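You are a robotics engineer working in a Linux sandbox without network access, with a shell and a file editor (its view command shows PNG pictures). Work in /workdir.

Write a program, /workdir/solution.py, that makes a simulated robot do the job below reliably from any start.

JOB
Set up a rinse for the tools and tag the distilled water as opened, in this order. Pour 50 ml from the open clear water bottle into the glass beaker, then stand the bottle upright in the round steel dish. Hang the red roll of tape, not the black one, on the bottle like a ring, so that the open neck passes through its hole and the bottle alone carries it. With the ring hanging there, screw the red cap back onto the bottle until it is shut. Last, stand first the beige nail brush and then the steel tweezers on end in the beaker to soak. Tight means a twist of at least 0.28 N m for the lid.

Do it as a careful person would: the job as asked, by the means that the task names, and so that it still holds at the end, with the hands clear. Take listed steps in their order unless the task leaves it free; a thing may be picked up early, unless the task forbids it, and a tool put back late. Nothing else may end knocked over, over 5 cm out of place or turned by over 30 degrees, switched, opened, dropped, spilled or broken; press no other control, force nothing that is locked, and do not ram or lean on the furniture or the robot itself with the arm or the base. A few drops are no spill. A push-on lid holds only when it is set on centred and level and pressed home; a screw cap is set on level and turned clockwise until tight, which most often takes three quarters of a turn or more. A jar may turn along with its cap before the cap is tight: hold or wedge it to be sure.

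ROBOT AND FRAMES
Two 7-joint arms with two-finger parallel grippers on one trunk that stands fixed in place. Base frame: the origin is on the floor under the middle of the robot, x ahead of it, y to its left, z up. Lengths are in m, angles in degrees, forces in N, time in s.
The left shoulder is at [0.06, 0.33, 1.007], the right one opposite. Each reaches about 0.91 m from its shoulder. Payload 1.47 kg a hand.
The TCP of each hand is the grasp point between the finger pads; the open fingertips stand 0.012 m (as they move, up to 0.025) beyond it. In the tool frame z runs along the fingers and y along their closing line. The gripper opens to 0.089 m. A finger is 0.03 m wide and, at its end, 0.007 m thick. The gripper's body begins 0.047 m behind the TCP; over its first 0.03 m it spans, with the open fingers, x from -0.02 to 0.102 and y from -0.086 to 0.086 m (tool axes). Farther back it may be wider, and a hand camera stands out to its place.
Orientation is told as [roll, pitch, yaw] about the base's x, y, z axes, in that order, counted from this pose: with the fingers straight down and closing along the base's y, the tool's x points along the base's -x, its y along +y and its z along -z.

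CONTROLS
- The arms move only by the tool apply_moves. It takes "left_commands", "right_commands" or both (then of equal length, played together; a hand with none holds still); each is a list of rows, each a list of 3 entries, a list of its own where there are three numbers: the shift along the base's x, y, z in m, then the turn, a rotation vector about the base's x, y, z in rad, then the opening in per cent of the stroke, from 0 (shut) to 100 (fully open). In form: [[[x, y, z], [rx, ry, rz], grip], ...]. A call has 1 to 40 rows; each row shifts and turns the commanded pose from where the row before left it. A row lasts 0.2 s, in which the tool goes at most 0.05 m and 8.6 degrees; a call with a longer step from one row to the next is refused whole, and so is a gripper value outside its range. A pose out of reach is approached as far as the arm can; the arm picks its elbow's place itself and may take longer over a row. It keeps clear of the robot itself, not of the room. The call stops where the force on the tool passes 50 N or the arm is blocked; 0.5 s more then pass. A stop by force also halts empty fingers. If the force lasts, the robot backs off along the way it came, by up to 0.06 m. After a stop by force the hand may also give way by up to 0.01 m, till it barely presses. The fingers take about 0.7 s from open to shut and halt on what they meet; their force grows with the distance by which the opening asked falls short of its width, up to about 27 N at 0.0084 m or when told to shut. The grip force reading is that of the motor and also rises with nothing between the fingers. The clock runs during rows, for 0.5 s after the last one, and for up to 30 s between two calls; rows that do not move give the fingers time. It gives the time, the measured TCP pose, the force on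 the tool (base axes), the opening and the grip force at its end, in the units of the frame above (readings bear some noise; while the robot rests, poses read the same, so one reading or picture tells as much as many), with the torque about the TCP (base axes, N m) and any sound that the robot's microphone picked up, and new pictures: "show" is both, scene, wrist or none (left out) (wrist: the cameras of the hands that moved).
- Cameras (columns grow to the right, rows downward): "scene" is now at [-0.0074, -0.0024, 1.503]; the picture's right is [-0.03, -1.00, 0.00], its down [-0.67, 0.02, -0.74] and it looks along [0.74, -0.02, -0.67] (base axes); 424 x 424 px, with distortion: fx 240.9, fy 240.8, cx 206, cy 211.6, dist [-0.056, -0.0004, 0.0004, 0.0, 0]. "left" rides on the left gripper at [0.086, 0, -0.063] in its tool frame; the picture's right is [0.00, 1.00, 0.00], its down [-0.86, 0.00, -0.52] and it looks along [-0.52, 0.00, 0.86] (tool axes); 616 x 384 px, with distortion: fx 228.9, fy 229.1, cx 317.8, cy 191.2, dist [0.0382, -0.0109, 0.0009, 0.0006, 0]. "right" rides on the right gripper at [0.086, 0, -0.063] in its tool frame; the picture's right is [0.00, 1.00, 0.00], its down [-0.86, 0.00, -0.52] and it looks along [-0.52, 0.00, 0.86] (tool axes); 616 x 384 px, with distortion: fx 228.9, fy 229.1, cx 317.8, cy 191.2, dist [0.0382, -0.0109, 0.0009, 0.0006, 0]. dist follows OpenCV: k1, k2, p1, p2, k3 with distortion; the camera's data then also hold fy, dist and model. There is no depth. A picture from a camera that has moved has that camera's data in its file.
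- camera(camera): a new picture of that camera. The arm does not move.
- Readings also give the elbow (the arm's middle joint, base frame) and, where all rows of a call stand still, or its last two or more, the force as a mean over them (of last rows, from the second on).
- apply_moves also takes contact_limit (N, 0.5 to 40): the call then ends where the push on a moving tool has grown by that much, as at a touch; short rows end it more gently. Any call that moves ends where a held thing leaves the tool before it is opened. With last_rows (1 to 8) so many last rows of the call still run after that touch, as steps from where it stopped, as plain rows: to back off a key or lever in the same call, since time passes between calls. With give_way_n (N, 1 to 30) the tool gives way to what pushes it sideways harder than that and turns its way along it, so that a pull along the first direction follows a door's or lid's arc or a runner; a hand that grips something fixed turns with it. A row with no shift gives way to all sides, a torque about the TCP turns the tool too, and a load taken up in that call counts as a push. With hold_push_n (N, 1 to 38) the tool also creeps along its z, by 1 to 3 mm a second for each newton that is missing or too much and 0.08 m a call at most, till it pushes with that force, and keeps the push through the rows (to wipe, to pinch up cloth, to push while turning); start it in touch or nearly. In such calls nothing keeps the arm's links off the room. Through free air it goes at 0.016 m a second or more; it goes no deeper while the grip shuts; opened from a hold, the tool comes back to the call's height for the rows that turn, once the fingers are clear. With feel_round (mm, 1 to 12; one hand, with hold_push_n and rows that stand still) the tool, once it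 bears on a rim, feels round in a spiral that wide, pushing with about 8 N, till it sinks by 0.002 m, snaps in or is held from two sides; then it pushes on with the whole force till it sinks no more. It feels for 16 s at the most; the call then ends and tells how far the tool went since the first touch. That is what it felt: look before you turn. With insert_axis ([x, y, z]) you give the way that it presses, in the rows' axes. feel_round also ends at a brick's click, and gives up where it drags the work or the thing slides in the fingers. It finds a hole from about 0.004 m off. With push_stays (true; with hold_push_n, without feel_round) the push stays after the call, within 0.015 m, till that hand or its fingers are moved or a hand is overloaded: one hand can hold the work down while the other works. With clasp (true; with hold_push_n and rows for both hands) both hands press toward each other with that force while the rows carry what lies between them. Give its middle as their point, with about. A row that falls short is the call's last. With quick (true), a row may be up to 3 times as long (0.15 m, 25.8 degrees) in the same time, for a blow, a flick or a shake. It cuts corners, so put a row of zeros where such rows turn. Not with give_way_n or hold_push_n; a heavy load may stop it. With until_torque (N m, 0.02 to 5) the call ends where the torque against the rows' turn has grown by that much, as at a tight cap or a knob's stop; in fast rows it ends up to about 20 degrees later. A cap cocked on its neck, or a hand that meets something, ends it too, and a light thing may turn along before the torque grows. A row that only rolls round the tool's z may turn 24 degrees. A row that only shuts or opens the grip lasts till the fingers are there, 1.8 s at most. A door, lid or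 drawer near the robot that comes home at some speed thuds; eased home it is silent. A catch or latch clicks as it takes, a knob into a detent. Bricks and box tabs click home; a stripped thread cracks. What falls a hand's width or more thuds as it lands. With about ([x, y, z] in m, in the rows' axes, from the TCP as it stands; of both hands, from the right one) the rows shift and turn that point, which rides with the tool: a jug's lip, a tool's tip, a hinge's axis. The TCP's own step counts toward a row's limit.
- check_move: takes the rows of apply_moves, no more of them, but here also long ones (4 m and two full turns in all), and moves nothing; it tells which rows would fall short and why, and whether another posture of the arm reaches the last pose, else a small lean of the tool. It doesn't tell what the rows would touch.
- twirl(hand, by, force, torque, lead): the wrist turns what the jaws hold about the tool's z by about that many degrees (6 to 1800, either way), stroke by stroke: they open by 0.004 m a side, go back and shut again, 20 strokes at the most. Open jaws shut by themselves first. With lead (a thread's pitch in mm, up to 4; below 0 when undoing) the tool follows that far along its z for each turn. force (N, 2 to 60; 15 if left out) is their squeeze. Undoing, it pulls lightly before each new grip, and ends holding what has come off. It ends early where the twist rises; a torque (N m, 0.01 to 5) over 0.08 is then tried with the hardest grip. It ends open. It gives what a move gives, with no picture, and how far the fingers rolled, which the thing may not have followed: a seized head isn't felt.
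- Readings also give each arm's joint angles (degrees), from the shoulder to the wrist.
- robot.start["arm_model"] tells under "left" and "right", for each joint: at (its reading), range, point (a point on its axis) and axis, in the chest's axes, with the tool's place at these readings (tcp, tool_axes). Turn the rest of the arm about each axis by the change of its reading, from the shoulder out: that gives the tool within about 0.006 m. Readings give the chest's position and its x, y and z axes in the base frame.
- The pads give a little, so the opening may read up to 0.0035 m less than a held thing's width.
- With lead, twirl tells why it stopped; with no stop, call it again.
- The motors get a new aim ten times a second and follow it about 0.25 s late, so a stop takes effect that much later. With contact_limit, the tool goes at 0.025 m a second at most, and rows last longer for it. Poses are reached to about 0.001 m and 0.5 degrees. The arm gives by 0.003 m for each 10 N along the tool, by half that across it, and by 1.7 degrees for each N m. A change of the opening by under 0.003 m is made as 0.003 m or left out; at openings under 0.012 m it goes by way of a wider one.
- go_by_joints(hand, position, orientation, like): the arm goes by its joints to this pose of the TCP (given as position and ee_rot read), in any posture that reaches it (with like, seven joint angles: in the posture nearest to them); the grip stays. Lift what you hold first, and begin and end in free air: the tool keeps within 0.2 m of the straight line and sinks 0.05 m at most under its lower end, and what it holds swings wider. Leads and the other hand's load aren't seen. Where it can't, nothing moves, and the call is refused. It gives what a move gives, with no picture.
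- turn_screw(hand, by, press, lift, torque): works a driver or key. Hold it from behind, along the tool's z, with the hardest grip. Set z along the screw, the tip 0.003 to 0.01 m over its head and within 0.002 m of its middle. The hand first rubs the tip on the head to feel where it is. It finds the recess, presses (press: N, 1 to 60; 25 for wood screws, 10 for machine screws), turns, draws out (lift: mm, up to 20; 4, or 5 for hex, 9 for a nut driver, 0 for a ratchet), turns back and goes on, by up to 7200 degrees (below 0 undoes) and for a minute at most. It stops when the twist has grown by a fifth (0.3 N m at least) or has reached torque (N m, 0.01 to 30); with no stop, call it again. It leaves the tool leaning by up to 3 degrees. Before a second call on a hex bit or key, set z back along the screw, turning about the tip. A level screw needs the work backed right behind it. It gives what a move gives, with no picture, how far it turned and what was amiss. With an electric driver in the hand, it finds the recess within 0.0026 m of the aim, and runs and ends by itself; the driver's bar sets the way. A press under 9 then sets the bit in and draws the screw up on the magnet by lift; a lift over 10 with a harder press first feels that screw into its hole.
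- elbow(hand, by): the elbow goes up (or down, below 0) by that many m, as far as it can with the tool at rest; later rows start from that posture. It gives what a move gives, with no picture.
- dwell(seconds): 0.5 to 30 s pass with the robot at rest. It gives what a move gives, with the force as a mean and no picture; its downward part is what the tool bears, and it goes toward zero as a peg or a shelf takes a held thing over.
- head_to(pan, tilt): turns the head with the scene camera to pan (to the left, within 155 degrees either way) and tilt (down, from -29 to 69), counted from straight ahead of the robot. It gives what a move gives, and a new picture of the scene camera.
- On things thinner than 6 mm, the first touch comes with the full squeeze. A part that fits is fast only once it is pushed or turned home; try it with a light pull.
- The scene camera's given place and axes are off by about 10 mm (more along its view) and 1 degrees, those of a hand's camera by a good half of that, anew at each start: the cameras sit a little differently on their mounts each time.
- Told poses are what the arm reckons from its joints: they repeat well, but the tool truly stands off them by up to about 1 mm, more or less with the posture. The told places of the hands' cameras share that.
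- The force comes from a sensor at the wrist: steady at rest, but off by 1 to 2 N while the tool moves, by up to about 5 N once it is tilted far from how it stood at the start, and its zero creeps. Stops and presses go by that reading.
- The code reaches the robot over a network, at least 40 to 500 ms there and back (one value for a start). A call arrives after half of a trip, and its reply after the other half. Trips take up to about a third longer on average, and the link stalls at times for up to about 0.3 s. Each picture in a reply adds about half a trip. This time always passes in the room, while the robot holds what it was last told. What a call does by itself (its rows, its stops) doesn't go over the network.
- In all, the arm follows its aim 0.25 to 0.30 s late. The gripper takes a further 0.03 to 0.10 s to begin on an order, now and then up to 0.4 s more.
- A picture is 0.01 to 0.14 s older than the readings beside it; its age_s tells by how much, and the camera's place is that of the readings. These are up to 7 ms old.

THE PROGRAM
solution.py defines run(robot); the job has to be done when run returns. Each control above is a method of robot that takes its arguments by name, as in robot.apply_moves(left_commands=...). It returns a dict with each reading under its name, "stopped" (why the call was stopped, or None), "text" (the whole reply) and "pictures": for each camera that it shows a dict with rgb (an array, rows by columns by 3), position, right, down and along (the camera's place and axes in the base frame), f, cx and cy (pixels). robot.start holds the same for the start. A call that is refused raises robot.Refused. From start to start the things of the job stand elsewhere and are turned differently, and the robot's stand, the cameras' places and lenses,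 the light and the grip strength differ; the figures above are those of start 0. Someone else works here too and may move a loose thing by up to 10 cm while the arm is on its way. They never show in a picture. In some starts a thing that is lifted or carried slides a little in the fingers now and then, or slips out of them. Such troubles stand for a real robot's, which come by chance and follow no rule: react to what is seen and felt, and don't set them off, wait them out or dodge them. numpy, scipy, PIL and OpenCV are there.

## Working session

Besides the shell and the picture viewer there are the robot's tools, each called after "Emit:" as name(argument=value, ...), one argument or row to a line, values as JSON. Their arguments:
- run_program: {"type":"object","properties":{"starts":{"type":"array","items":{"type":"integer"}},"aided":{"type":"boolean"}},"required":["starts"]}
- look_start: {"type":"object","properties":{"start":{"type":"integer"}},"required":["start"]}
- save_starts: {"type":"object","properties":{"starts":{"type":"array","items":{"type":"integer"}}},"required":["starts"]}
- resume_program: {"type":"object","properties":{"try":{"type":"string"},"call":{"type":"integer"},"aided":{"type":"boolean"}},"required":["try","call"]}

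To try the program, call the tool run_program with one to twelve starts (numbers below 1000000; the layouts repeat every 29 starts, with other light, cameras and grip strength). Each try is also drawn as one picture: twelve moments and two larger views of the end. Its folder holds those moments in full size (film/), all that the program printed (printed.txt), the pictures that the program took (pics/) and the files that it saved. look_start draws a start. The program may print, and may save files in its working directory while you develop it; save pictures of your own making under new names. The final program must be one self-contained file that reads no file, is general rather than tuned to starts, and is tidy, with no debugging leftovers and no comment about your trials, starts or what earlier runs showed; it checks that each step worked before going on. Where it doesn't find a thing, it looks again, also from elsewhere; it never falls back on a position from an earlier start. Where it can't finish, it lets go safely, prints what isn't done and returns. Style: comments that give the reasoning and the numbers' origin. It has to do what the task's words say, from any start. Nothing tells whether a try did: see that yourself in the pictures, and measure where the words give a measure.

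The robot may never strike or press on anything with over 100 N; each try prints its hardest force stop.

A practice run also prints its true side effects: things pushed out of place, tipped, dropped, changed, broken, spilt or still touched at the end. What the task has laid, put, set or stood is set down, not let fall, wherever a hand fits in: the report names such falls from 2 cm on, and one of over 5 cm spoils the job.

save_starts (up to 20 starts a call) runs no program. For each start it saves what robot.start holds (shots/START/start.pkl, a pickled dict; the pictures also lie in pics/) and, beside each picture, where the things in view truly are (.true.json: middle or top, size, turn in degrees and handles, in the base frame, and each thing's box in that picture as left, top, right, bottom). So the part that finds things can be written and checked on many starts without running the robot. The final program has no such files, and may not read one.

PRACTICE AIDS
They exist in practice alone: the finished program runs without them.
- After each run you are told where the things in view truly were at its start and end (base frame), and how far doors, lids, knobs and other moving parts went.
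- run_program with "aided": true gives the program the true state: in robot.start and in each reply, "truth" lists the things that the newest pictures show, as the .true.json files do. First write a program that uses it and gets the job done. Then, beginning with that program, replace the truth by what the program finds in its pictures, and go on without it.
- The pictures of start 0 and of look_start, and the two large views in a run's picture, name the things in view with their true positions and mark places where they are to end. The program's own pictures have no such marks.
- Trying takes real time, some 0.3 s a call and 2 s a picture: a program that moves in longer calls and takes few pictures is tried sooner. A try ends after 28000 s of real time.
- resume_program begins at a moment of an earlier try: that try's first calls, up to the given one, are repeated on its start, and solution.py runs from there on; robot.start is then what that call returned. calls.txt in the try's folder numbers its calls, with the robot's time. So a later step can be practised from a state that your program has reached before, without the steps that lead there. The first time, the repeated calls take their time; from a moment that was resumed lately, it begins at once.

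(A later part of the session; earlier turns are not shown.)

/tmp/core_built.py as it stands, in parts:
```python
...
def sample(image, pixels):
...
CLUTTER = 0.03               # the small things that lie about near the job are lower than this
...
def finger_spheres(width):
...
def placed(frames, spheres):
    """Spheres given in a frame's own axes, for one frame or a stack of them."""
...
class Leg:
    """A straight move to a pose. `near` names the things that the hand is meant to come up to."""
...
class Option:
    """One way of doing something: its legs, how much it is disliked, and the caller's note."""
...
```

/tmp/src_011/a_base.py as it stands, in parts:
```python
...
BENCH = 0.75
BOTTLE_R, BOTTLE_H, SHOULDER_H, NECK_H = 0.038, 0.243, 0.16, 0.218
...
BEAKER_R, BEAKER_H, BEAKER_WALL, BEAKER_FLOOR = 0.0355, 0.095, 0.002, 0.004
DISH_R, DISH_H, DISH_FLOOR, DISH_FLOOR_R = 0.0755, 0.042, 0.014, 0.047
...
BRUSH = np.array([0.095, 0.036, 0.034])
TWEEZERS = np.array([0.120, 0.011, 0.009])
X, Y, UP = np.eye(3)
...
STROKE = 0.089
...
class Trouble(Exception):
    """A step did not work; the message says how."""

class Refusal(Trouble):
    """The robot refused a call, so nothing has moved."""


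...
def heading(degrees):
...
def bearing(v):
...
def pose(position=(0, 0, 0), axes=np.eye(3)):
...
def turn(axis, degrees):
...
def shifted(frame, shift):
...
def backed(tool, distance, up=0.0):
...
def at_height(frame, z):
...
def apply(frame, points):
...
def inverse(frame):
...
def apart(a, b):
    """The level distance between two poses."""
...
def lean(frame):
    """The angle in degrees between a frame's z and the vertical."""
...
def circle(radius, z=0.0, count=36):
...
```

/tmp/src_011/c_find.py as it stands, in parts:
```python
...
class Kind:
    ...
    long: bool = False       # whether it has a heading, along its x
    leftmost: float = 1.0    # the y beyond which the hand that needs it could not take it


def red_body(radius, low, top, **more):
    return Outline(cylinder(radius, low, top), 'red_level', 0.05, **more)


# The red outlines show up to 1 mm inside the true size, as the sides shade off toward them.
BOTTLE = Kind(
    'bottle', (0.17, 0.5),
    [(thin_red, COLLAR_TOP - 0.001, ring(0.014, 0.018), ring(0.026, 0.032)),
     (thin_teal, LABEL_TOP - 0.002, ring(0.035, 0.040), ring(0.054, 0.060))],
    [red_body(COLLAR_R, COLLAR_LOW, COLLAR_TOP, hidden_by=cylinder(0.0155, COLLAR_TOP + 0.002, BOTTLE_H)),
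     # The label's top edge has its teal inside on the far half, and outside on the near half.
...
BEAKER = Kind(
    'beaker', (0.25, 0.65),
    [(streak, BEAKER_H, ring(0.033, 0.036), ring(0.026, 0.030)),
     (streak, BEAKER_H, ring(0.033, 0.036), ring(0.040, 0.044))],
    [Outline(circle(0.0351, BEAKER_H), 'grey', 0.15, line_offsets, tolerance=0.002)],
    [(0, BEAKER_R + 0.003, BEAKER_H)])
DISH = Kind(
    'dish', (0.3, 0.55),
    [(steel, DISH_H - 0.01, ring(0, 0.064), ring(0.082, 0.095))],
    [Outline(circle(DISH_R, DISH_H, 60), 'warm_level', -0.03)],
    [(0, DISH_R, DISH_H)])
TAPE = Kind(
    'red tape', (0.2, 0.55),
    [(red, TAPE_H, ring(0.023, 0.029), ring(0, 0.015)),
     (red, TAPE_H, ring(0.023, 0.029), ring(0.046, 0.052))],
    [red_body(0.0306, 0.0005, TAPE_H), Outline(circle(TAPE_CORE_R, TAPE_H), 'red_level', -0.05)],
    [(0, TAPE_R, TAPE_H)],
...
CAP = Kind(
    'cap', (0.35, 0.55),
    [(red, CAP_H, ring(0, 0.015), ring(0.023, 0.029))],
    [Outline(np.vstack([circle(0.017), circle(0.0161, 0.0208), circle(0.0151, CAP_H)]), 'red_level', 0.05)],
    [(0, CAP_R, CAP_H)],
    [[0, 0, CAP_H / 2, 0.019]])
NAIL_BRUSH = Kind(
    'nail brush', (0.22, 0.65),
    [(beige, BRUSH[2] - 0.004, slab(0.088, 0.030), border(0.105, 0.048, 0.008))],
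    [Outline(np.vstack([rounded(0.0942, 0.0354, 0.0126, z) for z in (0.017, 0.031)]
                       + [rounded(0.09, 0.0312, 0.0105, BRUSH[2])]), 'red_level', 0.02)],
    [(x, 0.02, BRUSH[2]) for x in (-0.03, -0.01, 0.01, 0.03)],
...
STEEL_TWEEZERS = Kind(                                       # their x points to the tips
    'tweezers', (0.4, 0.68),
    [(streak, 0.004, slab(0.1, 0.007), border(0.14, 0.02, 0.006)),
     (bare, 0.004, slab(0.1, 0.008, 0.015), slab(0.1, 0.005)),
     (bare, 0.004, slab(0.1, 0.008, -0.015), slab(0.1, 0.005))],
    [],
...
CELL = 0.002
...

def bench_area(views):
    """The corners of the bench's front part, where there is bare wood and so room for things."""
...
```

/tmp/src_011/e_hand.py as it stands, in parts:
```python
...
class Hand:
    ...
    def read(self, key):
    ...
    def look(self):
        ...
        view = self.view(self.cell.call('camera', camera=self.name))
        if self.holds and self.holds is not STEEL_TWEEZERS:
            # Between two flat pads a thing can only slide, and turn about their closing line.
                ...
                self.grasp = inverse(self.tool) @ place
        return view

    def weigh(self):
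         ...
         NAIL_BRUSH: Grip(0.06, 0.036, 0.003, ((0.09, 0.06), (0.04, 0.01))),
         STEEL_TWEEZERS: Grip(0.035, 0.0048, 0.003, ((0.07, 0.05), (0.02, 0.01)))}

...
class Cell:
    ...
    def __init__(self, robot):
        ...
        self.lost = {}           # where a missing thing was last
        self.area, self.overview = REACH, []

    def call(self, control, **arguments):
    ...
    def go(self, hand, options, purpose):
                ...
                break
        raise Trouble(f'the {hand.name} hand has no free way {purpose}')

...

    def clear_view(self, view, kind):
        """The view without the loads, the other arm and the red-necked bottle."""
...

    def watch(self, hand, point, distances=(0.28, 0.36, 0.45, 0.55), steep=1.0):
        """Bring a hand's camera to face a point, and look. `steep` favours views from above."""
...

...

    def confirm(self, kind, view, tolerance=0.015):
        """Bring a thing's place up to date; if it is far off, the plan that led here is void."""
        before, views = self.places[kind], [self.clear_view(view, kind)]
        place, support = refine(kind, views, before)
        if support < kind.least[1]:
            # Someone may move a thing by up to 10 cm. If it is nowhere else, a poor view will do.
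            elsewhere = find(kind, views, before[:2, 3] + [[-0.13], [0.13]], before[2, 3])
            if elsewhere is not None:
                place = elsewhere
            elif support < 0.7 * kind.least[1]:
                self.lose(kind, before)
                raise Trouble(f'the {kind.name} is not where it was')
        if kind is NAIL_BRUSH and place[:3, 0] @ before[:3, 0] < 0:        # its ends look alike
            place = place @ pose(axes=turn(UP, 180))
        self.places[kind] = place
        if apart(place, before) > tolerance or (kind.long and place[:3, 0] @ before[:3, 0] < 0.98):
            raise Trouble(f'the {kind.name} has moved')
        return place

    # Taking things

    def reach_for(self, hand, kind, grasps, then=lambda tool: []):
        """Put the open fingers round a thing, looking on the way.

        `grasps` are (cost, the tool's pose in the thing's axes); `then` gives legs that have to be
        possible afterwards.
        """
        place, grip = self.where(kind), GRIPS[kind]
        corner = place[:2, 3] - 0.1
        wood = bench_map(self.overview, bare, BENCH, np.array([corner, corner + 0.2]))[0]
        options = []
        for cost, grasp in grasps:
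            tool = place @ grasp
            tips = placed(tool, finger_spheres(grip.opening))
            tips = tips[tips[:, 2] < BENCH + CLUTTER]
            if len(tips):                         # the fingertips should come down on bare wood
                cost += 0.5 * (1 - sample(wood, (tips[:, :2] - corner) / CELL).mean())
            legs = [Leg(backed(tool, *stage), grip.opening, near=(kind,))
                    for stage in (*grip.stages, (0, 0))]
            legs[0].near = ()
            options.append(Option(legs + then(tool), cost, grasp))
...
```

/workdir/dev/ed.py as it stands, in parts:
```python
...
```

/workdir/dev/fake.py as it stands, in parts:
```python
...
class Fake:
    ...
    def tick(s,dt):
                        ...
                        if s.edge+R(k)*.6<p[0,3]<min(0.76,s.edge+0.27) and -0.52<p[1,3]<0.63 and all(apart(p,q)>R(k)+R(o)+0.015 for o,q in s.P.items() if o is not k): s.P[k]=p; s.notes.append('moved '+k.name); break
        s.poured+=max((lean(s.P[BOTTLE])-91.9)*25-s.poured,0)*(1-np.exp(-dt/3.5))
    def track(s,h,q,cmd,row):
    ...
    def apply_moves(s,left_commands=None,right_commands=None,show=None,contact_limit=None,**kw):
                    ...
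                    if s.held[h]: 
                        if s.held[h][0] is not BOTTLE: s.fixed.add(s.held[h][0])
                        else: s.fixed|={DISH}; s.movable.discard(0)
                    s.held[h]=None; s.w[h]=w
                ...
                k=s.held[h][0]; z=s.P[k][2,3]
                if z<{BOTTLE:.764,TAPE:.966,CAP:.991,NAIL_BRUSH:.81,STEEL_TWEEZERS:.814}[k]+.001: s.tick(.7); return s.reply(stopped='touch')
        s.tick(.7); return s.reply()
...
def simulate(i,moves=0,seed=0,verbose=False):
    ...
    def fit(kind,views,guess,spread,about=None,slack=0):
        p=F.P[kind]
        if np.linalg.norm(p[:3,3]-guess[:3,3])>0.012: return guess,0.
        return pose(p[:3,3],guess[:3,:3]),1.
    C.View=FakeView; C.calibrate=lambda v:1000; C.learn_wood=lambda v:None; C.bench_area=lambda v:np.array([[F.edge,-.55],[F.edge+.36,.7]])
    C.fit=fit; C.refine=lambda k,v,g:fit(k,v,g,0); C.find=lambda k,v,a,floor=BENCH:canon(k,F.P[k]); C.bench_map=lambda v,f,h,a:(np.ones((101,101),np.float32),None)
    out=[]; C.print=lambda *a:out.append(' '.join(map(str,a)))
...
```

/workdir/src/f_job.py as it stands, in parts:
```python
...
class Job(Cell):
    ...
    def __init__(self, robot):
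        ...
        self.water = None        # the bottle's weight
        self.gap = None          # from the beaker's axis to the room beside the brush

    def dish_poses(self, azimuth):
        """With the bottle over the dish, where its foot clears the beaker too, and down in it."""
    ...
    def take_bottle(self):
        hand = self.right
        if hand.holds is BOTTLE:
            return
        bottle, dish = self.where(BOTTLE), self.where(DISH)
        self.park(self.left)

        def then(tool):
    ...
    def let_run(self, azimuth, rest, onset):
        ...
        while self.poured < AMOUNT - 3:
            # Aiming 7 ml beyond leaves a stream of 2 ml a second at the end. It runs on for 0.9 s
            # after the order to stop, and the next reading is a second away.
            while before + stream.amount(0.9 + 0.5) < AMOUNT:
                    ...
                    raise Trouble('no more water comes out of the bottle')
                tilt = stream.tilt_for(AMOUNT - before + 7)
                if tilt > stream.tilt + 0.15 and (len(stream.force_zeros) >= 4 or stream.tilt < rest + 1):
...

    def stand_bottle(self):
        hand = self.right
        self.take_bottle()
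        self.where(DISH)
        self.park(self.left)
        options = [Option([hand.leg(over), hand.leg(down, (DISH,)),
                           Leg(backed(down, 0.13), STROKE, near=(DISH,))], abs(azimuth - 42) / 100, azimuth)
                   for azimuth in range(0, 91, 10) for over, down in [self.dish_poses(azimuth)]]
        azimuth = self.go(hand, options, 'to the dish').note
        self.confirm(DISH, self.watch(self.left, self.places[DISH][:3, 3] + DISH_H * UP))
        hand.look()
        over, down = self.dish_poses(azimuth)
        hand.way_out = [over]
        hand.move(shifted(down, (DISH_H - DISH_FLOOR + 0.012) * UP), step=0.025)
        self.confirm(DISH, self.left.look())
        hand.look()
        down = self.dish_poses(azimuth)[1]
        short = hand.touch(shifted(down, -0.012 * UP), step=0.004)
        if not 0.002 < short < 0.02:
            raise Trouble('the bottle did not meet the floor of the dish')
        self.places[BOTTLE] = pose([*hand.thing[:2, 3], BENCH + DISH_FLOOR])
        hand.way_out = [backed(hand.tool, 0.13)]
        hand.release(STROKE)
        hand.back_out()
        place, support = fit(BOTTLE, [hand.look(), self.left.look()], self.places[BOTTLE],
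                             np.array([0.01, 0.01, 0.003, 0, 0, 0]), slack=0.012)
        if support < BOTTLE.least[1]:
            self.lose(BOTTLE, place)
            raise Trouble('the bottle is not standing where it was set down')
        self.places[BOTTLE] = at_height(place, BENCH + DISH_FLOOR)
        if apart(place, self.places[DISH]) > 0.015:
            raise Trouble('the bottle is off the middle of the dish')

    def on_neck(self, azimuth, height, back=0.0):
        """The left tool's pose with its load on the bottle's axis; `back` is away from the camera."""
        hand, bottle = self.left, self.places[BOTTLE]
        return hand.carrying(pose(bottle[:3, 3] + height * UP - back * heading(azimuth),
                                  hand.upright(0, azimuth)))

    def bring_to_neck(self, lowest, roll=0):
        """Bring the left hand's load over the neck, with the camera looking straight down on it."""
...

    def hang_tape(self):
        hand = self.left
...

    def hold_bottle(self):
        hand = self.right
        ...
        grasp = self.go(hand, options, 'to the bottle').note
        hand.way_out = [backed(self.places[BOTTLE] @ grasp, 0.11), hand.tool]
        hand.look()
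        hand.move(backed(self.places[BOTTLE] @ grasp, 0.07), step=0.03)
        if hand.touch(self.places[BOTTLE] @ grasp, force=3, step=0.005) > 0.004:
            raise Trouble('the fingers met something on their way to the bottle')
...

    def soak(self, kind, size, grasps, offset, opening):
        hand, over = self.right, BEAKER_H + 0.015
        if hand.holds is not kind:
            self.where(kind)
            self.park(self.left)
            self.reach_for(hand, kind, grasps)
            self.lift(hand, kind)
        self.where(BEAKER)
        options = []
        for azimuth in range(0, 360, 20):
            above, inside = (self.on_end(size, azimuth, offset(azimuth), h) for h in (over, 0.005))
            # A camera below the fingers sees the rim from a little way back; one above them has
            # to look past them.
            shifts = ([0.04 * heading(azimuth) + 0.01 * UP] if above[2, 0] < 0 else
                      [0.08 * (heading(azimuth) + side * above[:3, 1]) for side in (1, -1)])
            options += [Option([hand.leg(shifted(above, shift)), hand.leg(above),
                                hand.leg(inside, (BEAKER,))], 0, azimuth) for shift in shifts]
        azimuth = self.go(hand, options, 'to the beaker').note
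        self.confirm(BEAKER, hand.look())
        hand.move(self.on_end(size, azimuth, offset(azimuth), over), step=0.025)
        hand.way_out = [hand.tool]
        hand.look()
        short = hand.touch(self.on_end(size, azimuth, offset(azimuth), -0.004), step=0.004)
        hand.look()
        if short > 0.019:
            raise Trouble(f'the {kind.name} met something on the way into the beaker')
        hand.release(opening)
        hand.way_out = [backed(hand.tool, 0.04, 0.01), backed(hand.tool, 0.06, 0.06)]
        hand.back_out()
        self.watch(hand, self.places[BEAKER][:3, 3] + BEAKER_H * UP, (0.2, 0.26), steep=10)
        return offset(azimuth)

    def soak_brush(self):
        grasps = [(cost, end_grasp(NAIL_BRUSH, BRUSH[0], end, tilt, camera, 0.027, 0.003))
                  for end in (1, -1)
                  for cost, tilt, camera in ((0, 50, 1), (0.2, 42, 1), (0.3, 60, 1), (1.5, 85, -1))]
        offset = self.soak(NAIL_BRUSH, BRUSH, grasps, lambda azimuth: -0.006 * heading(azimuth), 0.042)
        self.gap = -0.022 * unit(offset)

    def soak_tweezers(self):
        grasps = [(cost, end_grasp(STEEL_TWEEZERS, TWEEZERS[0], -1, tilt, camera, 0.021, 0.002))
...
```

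```bash
cd /workdir/dev; python3 - <<'E'
from ed import *
sub('f_job.py',"tilt = stream.tilt_for(AMOUNT - before + 7)","tilt = stream.tilt_for(min(AMOUNT - before + 7, stream.amount() + 35))")
sub('f_job.py','''            # Aiming 7 ml beyond leaves a stream of 2 ml a second at the end. It runs on for 0.9 s
            # after the order to stop, and the next reading is a second away.''','''            # Aiming up to 35 ml ahead, and 7 ml beyond in the end, gives a stream of 10 and at last
            # 2 ml a second. It runs on for 0.9 s after the order to stop; a reading takes 1 s.''')
E
export OMP_NUM_THREADS=1 OPENBLAS_NUM_THREADS=1; python3 t31.py
```

```text
linear mean [49.61 49.98 34.66  9.32  4.15] sd [1.95 1.48 6.47 2.95 1.04] range 46.0 53.0
weir mean [50.74 50.78 35.71 13.09  4.7 ] sd [2.58 2.3  8.36 5.25 1.38] range 47.0 60.0
fast mean [50.69 50.8  36.05 14.58  4.8 ] sd [1.99 1.85 7.68 5.37 1.31] range 47.0 55.0
slow mean [51.54 51.04 35.42  6.11  4.45] sd [1.93 1.53 4.94 1.15 0.89] range 46.0 56.0
floor mean [50.28 50.38 34.51  8.93  4.4 ] sd [2.49 1.93 5.89 1.65 1.28] range 44.0 55.0
```

```bash
cd /workdir/dev; python3 - <<'E'
from ed import *
sub('a_base.py','''class Refusal(Trouble):''','''class NoWay(Trouble):
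    """No move was found that keeps clear of everything, so nothing has been touched."""


class Refusal(Trouble):''')
# ---- find
sub('c_find.py','''def bench_area(views):''','''def track(kind, views, before):
    """Where a thing is that was last seen at `before`, or None."""
    place, support = refine(kind, views, before)
    if support >= kind.least[1]:
        return place
    # Someone may move a thing by up to 10 cm. If it is nowhere else, a poor view of it will do.
    elsewhere = find(kind, views, before[:2, 3] + [[-0.13], [0.13]], before[2, 3])
    return place if elsewhere is None and support >= 0.7 * kind.least[1] else elsewhere


def bench_area(views):''')
sub('c_find.py','''could not take it

''','''could not take it

    @property
    def radius(self):
        return max(abs(x) + radius for x, radius, _ in self.columns)

''')
# ---- hand
cut('e_hand.py',"        if self.holds and self.holds is not STEEL_TWEEZERS:","        return view\n",'''        if self.holds and self.holds.outlines:
            # Between two flat pads a thing can only slide, and turn about their closing line. A
            # slide is likelier and can look much like a turn, so a turn has to fit clearly better.
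            slid, turned = (fit(self.holds, [view], self.thing, np.array([0.005, 0.001, 0.005, 0, pitch, 0]),
                                self.tool @ pose(0.012 * UP), slack=0.008) for pitch in (0, 0.1))
            place, support = turned if turned[1] > slid[1] + 0.2 else slid
            if support > 0.4:
                self.grasp = inverse(self.tool) @ place
''')
sub('e_hand.py',"raise Trouble(f'the {hand.name} hand has no free way {purpose}')","raise NoWay(f'the {hand.name} hand has no free way {purpose}')")
sub('e_hand.py',"Grip(0.035, 0.0048, 0.003,","Grip(0.03, 0.0045, 0.003,")
cut('e_hand.py',"    def clear_view(self","    def watch(",'''    def clear_view(self, view, kind=None):
        """The view without the loads, the other arm and, for red things, the red-necked bottle."""
        bodies = [placed(hand.tool, hand.load) for hand in self.hands if hand.holds]
        if view not in self.overview:
            bodies += [sphere[None] for hand in self.hands if hand.eye is not view.eye
                       for sphere in hand.spheres]
        if kind in (TAPE, CAP) and BOTTLE in self.places:
            bodies.append(placed(self.places[BOTTLE], np.array([[0, 0, 0.215, 0.036]])))
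        return view.without(bodies)

''')
cut('e_hand.py',"    def confirm(self",None,'''    def confirm(self, kind, view, tolerance=0.015):
        """Bring a thing's place up to date; if it is far off, the plan that led here is void."""
        before = self.places[kind]
        place = track(kind, [self.clear_view(view, kind)], before)
        if place is None:
            self.lose(kind, before)
            raise Trouble(f'the {kind.name} is not where it was')
        if kind is NAIL_BRUSH and place[:3, 0] @ before[:3, 0] < 0:        # its ends look alike
            place = place @ pose(axes=turn(UP, 180))
        self.places[kind] = place
        if apart(place, before) > tolerance or (kind.long and place[:3, 0] @ before[:3, 0] < 0.98):
            raise Trouble(f'the {kind.name} has moved')
        return place

    def glance(self, view):
        """Notice if a tall thing near the hand has been moved, before the hand can hit it."""
        for kind in (BOTTLE, BEAKER, DISH):
            if kind in self.places and apart(self.places[kind], view.tool) < 0.35:
                before = self.places[kind]
                place = track(kind, [self.clear_view(view)], before)
                if place is not None and apart(place, before) > 0.015:
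                    self.places[kind] = place
                    raise Trouble(f'the {kind.name} has moved')

    def verify(self, kind, hand, place, seen, failure):
        """Look at a thing that has been let go of: from where the hand is, then from above."""
        for distances in (None, (0.2, 0.26), (0.32, 0.4)):
            if seen(self.watch(hand, place[:3, 3], distances, 10) if distances else hand.look()):
                return
        self.delivered.discard(kind)
        self.lose(kind, place)
        raise Trouble(failure)

    # Taking things

    def reach_for(self, hand, kind, grasps, then=lambda tool: []):
        """Put the open fingers round a thing, looking on the way.

        `grasps` are (cost, the tool's pose in the thing's axes); `then` gives legs that have to be
        possible afterwards.
        """
        place, grip = self.where(kind), GRIPS[kind]
        self.park(self.other(hand))
        corner = place[:2, 3] - 0.1
        wood = bench_map(self.overview, bare, BENCH, np.array([corner, corner + 0.2]))[0]
        options = []
        for cost, grasp in grasps:
            tool = place @ grasp
            tips = placed(tool, finger_spheres(grip.opening))
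            tips = tips[tips[:, 2] < BENCH + CLUTTER]
            if len(tips):                         # the fingertips should come down on bare wood
                cost += 0.5 * (1 - sample(wood, (tips[:, :2] - corner) / CELL).mean())
            legs = [Leg(backed(tool, *stage), grip.opening, near=(kind,))
                    for stage in (*grip.stages, (0, 0))]
            legs[0].near = ()
            options.append(Option(legs + then(tool), cost, grasp))
        grasp = self.go(hand, options, f'to the {kind.name}').note
        hand.way_out = [hand.tool]
        for stage in (*grip.stages[1:], None):
            view = hand.look()
            tool = self.confirm(kind, view) @ grasp
            self.glance(view)
            if stage:
                hand.move(backed(tool, *stage), step=0.03)
        if hand.touch(tool, force=4, step=0.005) > 0.004:
            raise Trouble(f'the fingers met something on their way to the {kind.name}')

    def lift(self, hand, kind):
        """Take the thing that lies between the fingers, and raise it."""
        hand.seize(kind)
        hand.holds, hand.grasp = kind, inverse(hand.tool) @ self.places.pop(kind)
        hand.way_out = [shifted(hand.tool, 0.12 * UP)]
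        hand.back_out()
        hand.look()

    def take(self, hand, kind, grasps):
        if hand.holds is not kind:
            self.reach_for(hand, kind, grasps)
            self.lift(hand, kind)

    def free_spots(self, hand):
        """The best places for a hand's load: bare wood, away from the other things, and near."""
        wood = cv2.blur(bench_map(self.overview, bare, BENCH, self.area)[0], (5, 5)) > 0.5
        room = cv2.distanceTransform(np.pad(wood, 1).astype(np.uint8), cv2.DIST_L2, 5) * CELL
        spots = []
        for row, column in 15 * np.argwhere(room[::15, ::15] > 0.6 * hand.holds.radius):
            spot = pose([*(self.area[0] + CELL * np.array([column, row])), BENCH])
            gap = min((apart(spot, place) - kind.radius for kind, place in self.places.items()), default=1)
            cramped = max(hand.holds.radius + 0.02 - room[row, column], 0)
            spots.append((50 * cramped + 10 * max(0.2 - gap, 0) + 2 * apart(spot, hand.tool), spot))
        return sorted(spots, key=lambda spot: spot[0])[:12]

    def put_down(self, hand):
        """Set the load down on the bench; a long thing so that its closed end faces the arm."""
        kind, grip, options = hand.holds, GRIPS[hand.holds], []
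        for cost, spot in self.free_spots(hand):
            outward = bearing(spot[:3, 3] - hand.arm.points[0])
            for yaw in ((-25, 0, 25, 180) if kind.long else range(0, 360, 30)):
                tool = hand.carrying(spot @ pose(axes=turn(UP, outward + yaw)))
                legs = [hand.leg(shifted(tool, 0.1 * UP)), hand.leg(tool, (kind,)),
                        Leg(backed(tool, *grip.stages[0]), grip.opening, near=(kind,))]
                options.append(Option(legs, cost + 2 * (kind is STEEL_TWEEZERS and yaw == 180), tool))
        tool = self.go(hand, options, f'to put the {kind.name} down').note
        hand.way_out = [hand.tool]
        hand.move(shifted(tool, 0.04 * UP), step=0.025)
        if hand.touch(shifted(tool, -0.008 * UP), step=0.004) > 0.022:
            raise Trouble(f'the {kind.name} met something on its way down')
        self.places[kind] = at_height(hand.thing, BENCH)
        hand.way_out = [backed(hand.tool, *grip.stages[0])]
        hand.release(grip.opening)
        hand.back_out()
''')
sub('e_hand.py',"        self.area, self.overview = REACH, []\n","        self.delivered = set()   # the things that have been let go of where they belong\n        self.area, self.overview = REACH, []\n")
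# ---- job
cut('f_job.py',"        self.gap = None ","    def dish_poses",'''        self.brush = None        # how it stands, in the beaker's axes
        self.gap = None          # from the beaker's axis to the room beside the brush

''')
sub('f_job.py',"""        bottle, dish = self.where(BOTTLE), self.where(DISH)
        self.park(self.left)
""","""        bottle, dish = self.where(BOTTLE), self.where(DISH)
""")
sub('f_job.py',"""        hand = self.right
        self.take_bottle()
        self.where(BEAKER)
""","""        hand = self.right
        if self.poured >= AMOUNT - 3:
            return
        self.take_bottle()
        self.where(BEAKER)
""")
cut('f_job.py',"    def stand_bottle(self):","    def on_neck(",'''    def stand_bottle(self):
        if BOTTLE not in self.delivered:
            self.set_in_dish()

        def seen(view):
            views = [self.clear_view(v) for v in (view, self.left.look())]
            place = track(BOTTLE, views, self.places[BOTTLE])
            if place is not None:
                self.places[BOTTLE] = place
            return place is not None and apart(place, self.places[DISH]) < 0.015

        self.verify(BOTTLE, self.right, shifted(self.places[BOTTLE], SHOULDER_H * UP), seen,
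                    'the bottle is not standing in the middle of the dish')

    def set_in_dish(self):
        """The bottle hides the dish from its own hand, so the other hand's camera guides it."""
        hand = self.right
        self.take_bottle()
        self.where(DISH)
        self.park(self.left)
        options = [Option([hand.leg(over), hand.leg(down, (DISH,)),
                           Leg(backed(down, 0.13), STROKE, near=(DISH,))], abs(azimuth - 42) / 100, azimuth)
                   for azimuth in range(0, 91, 10) for over, down in [self.dish_poses(azimuth)]]
        azimuth = self.go(hand, options, 'to the dish').note
        self.confirm(DISH, self.watch(self.left, self.places[DISH][:3, 3] + DISH_H * UP))
        hand.look()
        over, down = self.dish_poses(azimuth)
        hand.way_out = [over]
        hand.move(shifted(down, (DISH_H - DISH_FLOOR + 0.012) * UP), step=0.025)
        self.confirm(DISH, self.left.look())
        hand.look()
        short = hand.touch(shifted(self.dish_poses(azimuth)[1], -0.012 * UP), step=0.004)
        if not 0.002 < short < 0.022:
            raise Trouble('the bottle did not meet the floor of the dish')
        self.places[BOTTLE] = pose([*hand.thing[:2, 3], BENCH + DISH_FLOOR])
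        self.deliver(hand, STROKE, backed(hand.tool, 0.13))

    def deliver(self, hand, opening, *way_out):
        self.delivered.add(hand.holds)
        hand.way_out = list(way_out)
        hand.release(opening)
        hand.back_out()

''')
cut('f_job.py',"    def hang_tape(self):","    def hold_bottle(",'''    def lower_on_neck(self, azimuth, seat):
        """Lower the load over the neck until it rests. Returns how far above its seat that is."""
        hand = self.left
        hand.move(self.on_neck(azimuth, BOTTLE_H + 0.009), step=0.02)
        hand.way_out = [shifted(hand.tool, 0.03 * UP)]
        hand.look()
        hand.move(self.on_neck(azimuth, BOTTLE_H + 0.004))
        return hand.touch(self.on_neck(azimuth, seat - 0.008)) - 0.008

    def hang_tape(self):
        hand = self.left
        if TAPE not in self.delivered:
            self.where(BOTTLE)
            self.take(hand, TAPE, top_grasps(TAPE, 0.005))
            azimuth = self.bring_to_neck(RING_H)
            self.confirm(BOTTLE, hand.look())
            if abs(self.lower_on_neck(azimuth, RING_H)) > 0.007:
                raise Trouble('the tape did not come down on the shoulder of the bottle')
            self.deliver(hand, STROKE, self.on_neck(azimuth, BOTTLE_H + 0.025),
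                         self.on_neck(azimuth, BOTTLE_H + 0.04, 0.05))
        self.verify(TAPE, hand, shifted(self.places[BOTTLE], RING_H * UP), self.see_ring,
                    'the tape is not hanging on the bottle')

    def see_ring(self, view):
        """Whether the tape hangs on the bottle. It centres itself, so it marks the neck too."""
        before = self.places[BOTTLE]
        ring = track(TAPE, [self.clear_view(view)], shifted(before, RING_H * UP))
        if ring is not None:
            self.places[BOTTLE] = shifted(ring, -RING_H * UP)
            if apart(ring, before) > 0.015:
                raise Trouble('the bottle has moved')
        return ring is not None

    def screw_cap(self):
        hand, helper = self.left, self.right
        if CAP in self.delivered:
            return
        self.take(hand, CAP, top_grasps(CAP, 0.009))
        azimuth = self.bring_to_neck(CAP_SET_H, roll=60)
        if not self.see_ring(hand.look()):
            raise Trouble('the ring is no longer to be seen on the bottle')
        self.hold_bottle()
        self.see_ring(hand.look())                # the fingers draw the bottle to their middle
        if self.lower_on_neck(azimuth, CAP_SET_H) > 0.008:
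            hand.play(rows_through([hand.tool] * 3, 0), hold_push_n=5, feel_round=4)
        if abs(hand.thing[2, 3] - self.places[BOTTLE][2, 3] - CAP_SET_H) > 0.007:
            raise Trouble('the cap did not come down on the thread')
        self.tighten()
        self.deliver(hand, GRIPS[CAP].opening, *hand.way_out)
        helper.release(STROKE)
        helper.back_out()

    def tighten(self):
        """Turn the cap until it resists with 0.4 N m, safely above the 0.28 that count as tight.

        A cap that is cocked on its thread resists too, but early and aslant; it is taken off again.
        """
        hand, turned = self.left, dict(hand='left', force=25)
        reply = hand.command('twirl', by=900, torque=0.4, lead=3, **turned)
        place, support = fit(CAP, [hand.view(self.call('camera', camera='left'))],
                             shifted(self.places[BOTTLE], CAP_SHUT_H * UP),
                             np.array([0.002, 0.002, 0.004, 0.05, 0.05, 0]))
        askew = support > 0.5 and (lean(place) > 7 or place[2, 3] > self.places[BOTTLE][2, 3] + CAP_SET_H + 0.004)
        if askew or 'torque' not in (reply['stopped'] or '') or abs(reply['fingers rolled']) < 120:
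            hand.command('twirl', by=-540, torque=0.6, lead=-3, **turned)
            raise Trouble('the cap did not screw down level and tight')

''')
sub('f_job.py',"""hand.tool]
        hand.look()
        hand.move(backed(self.places[BOTTLE] @ grasp, 0.07), step=0.03)
""","""hand.tool]
        self.see_ring(self.left.look())
        hand.move(backed(self.places[BOTTLE] @ grasp, 0.07), step=0.03)
""")
cut('f_job.py',"    def soak(self",None,'''    def soak(self, kind, size, grasps, offset, opening):
        """Stand a tool in the beaker, `offset(azimuth)` from its axis. Returns the tool's pose."""
        hand, over = self.right, BEAKER_H + 0.015
        try:
            self.take(hand, kind, grasps)
        except NoWay:                             # its ends are hemmed in: lay it elsewhere first
            self.take(hand, kind, [(0, shifted(end_grasp(kind, 0, 1, tilt, camera, 0.015, 0.001), x * X))
                                   for tilt in (70, 90, 110) for camera in (1, -1) for x in (-0.03, 0, 0.02)])
            self.put_down(hand)
            self.take(hand, kind, grasps)
        self.where(BEAKER)
        self.park(self.left)
        options = []
        for azimuth in range(0, 360, 20):
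            above, inside = (self.on_end(size, azimuth, offset(azimuth), h) for h in (over, 0.01))
            # A camera below the fingers sees all of the rim from a little way back and up; one
            # above them has to look past them.
            shifts = ([0.06 * heading(azimuth) + 0.05 * UP] if above[2, 0] < 0 else
                      [0.09 * heading(azimuth) + side * 0.12 * above[:3, 1] for side in (1, -1)])
            options += [Option([hand.leg(shifted(above, shift)), hand.leg(above),
                                hand.leg(inside, (BEAKER,))], 0, azimuth) for shift in shifts]
        azimuth = self.go(hand, options, 'to the beaker').note
        self.confirm(BEAKER, hand.look())
        hand.move(self.on_end(size, azimuth, offset(azimuth), over), step=0.025)
        hand.way_out = [hand.tool]
        hand.look()
        # The brush is hardly longer than the beaker is deep, so a finger meets the rim while its
        # end is still 1 to 2 cm over the floor. The tweezers reach the floor.
        height = hand.touch(self.on_end(size, azimuth, offset(azimuth), -0.008), step=0.004) - 0.008
        if not -0.007 < height < 0.024:
            raise Trouble(f'the {kind.name} did not come down to the floor of the beaker')
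        standing = shifted(hand.thing, -height * UP)
        hand.move(shifted(hand.tool, 0.001 * UP))
        self.deliver(hand, opening, backed(hand.tool, 0.04, 0.01), backed(hand.tool, 0.06, 0.06))
        return standing

    def over_beaker(self):
        return self.watch(self.right, self.where(BEAKER)[:3, 3] + BEAKER_H * UP, (0.2, 0.26), 10)

    def soak_brush(self):
        if NAIL_BRUSH not in self.delivered:
            grasps = [(cost, end_grasp(NAIL_BRUSH, BRUSH[0], end, tilt, camera, depth, 0.003))
                      for end in (1, -1) for cost, tilt, camera, depth in
                      ((0, 50, 1, 0.027), (0.2, 42, 1, 0.027), (0.2, 60, 1, 0.026), (0.7, 72, -1, 0.024),
                       (0.9, 82, -1, 0.022), (1.1, 92, -1, 0.021))]
            # Its bristles go near the wall, which leaves room behind its flat back.
            standing = self.soak(NAIL_BRUSH, BRUSH, grasps, lambda azimuth: -0.005 * heading(azimuth), 0.042)
            self.brush = inverse(self.places[BEAKER]) @ standing
        self.over_beaker()
        self.verify(NAIL_BRUSH, self.right, shifted(self.places[BEAKER], BEAKER_H * UP), self.see_brush,
                    'the nail brush is not standing in the beaker')

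    def see_brush(self, view):
        """Whether the brush stands in the beaker. Also finds the widest room beside it."""
        beaker = self.confirm(BEAKER, view)
        place, support = fit(NAIL_BRUSH, [view], beaker @ self.brush,
                             np.array([0.001, 0.006, 0.006, 0.2, 0.08, 0.08]), slack=0.012)
        if support > 0.4:
            spots = circle(0.022)
            lines = apply(inverse(place) @ beaker, spots[:, None] + np.outer([0.005, BEAKER_H], UP))
            outside = np.maximum(abs(lines - BRUSH[2] / 2 * UP) - BRUSH / 2, 0)
            self.gap = spots[np.argmax(np.linalg.norm(outside, axis=2).min(1))]
        return support > 0.4

    def soak_tweezers(self):
        if STEEL_TWEEZERS not in self.delivered:
            # They lie only 9 mm high, so the fingertips go right down to the bench.
            grasps = [(cost, end_grasp(STEEL_TWEEZERS, TWEEZERS[0], -1, tilt, camera, 0.021, 0.0005))
                      for cost, tilt, camera in ((0, 90, -1), (0.4, 80, -1), (0.6, 100, -1), (1, 70, -1),
                                                 (1.5, 60, 1))]
            self.soak(STEEL_TWEEZERS, TWEEZERS, grasps, lambda azimuth: self.gap, 0.022)
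        # They were felt on the beaker's floor, but hardly show there; on the bench they would.
        view = self.over_beaker()
        beaker = self.confirm(BEAKER, view)
        fallen = find(STEEL_TWEEZERS, [view], beaker[:2, 3] + [[-0.16], [0.16]])
        if fallen is not None and apart(fallen, beaker) > 0.06:
            self.delivered.discard(STEEL_TWEEZERS)
            self.places[STEEL_TWEEZERS] = fallen
            raise Trouble('the tweezers have fallen beside the beaker')

    def clear_hands(self):
        for hand in self.hands:
            self.park(hand)

    def recover(self, regrasp):
        """Bring both hands back into free air. The left goes first, as it works above the right."""
        for hand in self.hands:
            if not hand.holds and hand.opening == 0:
                hand.release(min(hand.width + 0.02, STROKE))
            hand.back_out()
        for hand in self.hands:
            if hand.holds and regrasp:
                self.put_down(hand)


def persist(job, name, step):
    """Try a step up to seven times. After every third failure, what is held is taken anew."""
    for failures in range(7):
        try:
            if failures:
                job.recover(regrasp=failures % 3 == 0)
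            step()
            return True
        except Trouble as trouble:
            print(f'{name}: {trouble}')
    return False


def run(robot):
    job = Job(robot)
    steps = [('look the bench over', job.survey),
             ('pour 50 ml into the beaker', job.pour),
             ('stand the bottle in the dish', job.stand_bottle),
             ('hang the red tape on the bottle', job.hang_tape),
             ('screw the cap on', job.screw_cap),
             ('stand the nail brush in the beaker', job.soak_brush),
             ('stand the tweezers in the beaker', job.soak_tweezers)]
    while steps and persist(job, *steps[0]):
        steps.pop(0)
    persist(job, 'let go', lambda: job.recover(regrasp=True))
    persist(job, 'take the hands away', job.clear_hands)
    print('not done: ' + '; '.join(name for name, _ in steps) if steps else 'done')
''')
s=open('fake.py').read()
s=s.replace("(lean(s.P[BOTTLE])-91.9)*25-s.poured,0)*(1-np.exp(-dt/3.5))","(lean(s.P[BOTTLE])-91.9)*27-s.poured,0)*(1-np.exp(-dt/3.6))")
s=s.replace("""                        if s.held[h][0] is not BOTTLE: s.fixed.add(s.held[h][0])
""","""                        if s.P[s.held[h][0]][2,3]<.755 and lean(s.P[s.held[h][0]])<5: s.notes.append('laid '+s.held[h][0].name); s.P[s.held[h][0]][2,3]=BENCH
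                        elif s.held[h][0] is not BOTTLE: s.fixed.add(s.held[h][0])
""")
s=s.replace("if z<{BOTTLE:.764,TAPE:.966,CAP:.991,NAIL_BRUSH:.81,STEEL_TWEEZERS:.814}[k]+.001:","if z<({BOTTLE:.764,TAPE:.966,CAP:.991,NAIL_BRUSH:.81,STEEL_TWEEZERS:.814}[k] if apart(s.P[k],s.P[BEAKER if k.long else DISH])<.05 else BENCH)+.001:")
s=s.replace("C.find=lambda k,v,a,floor=BENCH:canon(k,F.P[k])","C.find=lambda k,v,a,floor=BENCH:canon(k,F.P[k]) if abs(F.P[k][2,3]-floor)<.02 else None")
s=s.replace("C.bench_map=lambda v,f,h,a:(np.ones((101,101),np.float32),None)","C.bench_map=lambda v,f,h,a:(np.ones(np.ceil((a[1]-a[0])/CELL).astype(int)[::-1],np.float32),None)")
s=s.replace(">0.012: return guess,0.",">0.014: return guess,0.")
open('fake.py','w').write(s)
E
time ./all.sh
```

```text
bash: ./all.sh: Permission denied

real	0m0.001s
user	0m0.001s
sys	0m0.000s
```

```bash
cd /workdir; ls; wc -l src/*; cat dev/all.sh; cat build.sh
```

```text
build.sh
dev
pics
runs
shots
solution.py
src
start0
tab.py
v
  139 src/a_base.py
  280 src/b_camera.py
  338 src/c_find.py
  303 src/d_arm.py
  464 src/e_hand.py
  475 src/f_job.py
 1999 total
export OMP_NUM_THREADS=1 OPENBLAS_NUM_THREADS=1; cd /workdir/dev
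(python3 fake.py $(seq 0 14) > /tmp/f1.txt & sleep 1; python3 fake.py $(seq 15 28) > /tmp/f2.txt; wait); cat /tmp/f1.txt /tmp/f2.txt | cut -c1-${W:-200}
#!/bin/sh
# ./build.sh dev -> with the logging wrapper; ./build.sh -> the final program
cd /workdir; cat src/*.py > solution.py
[ "$1" = dev ] && cat dev/wrap.py >> solution.py
python3 -c "import ast;ast.parse(open('/workdir/solution.py').read())"; wc -l solution.py
```

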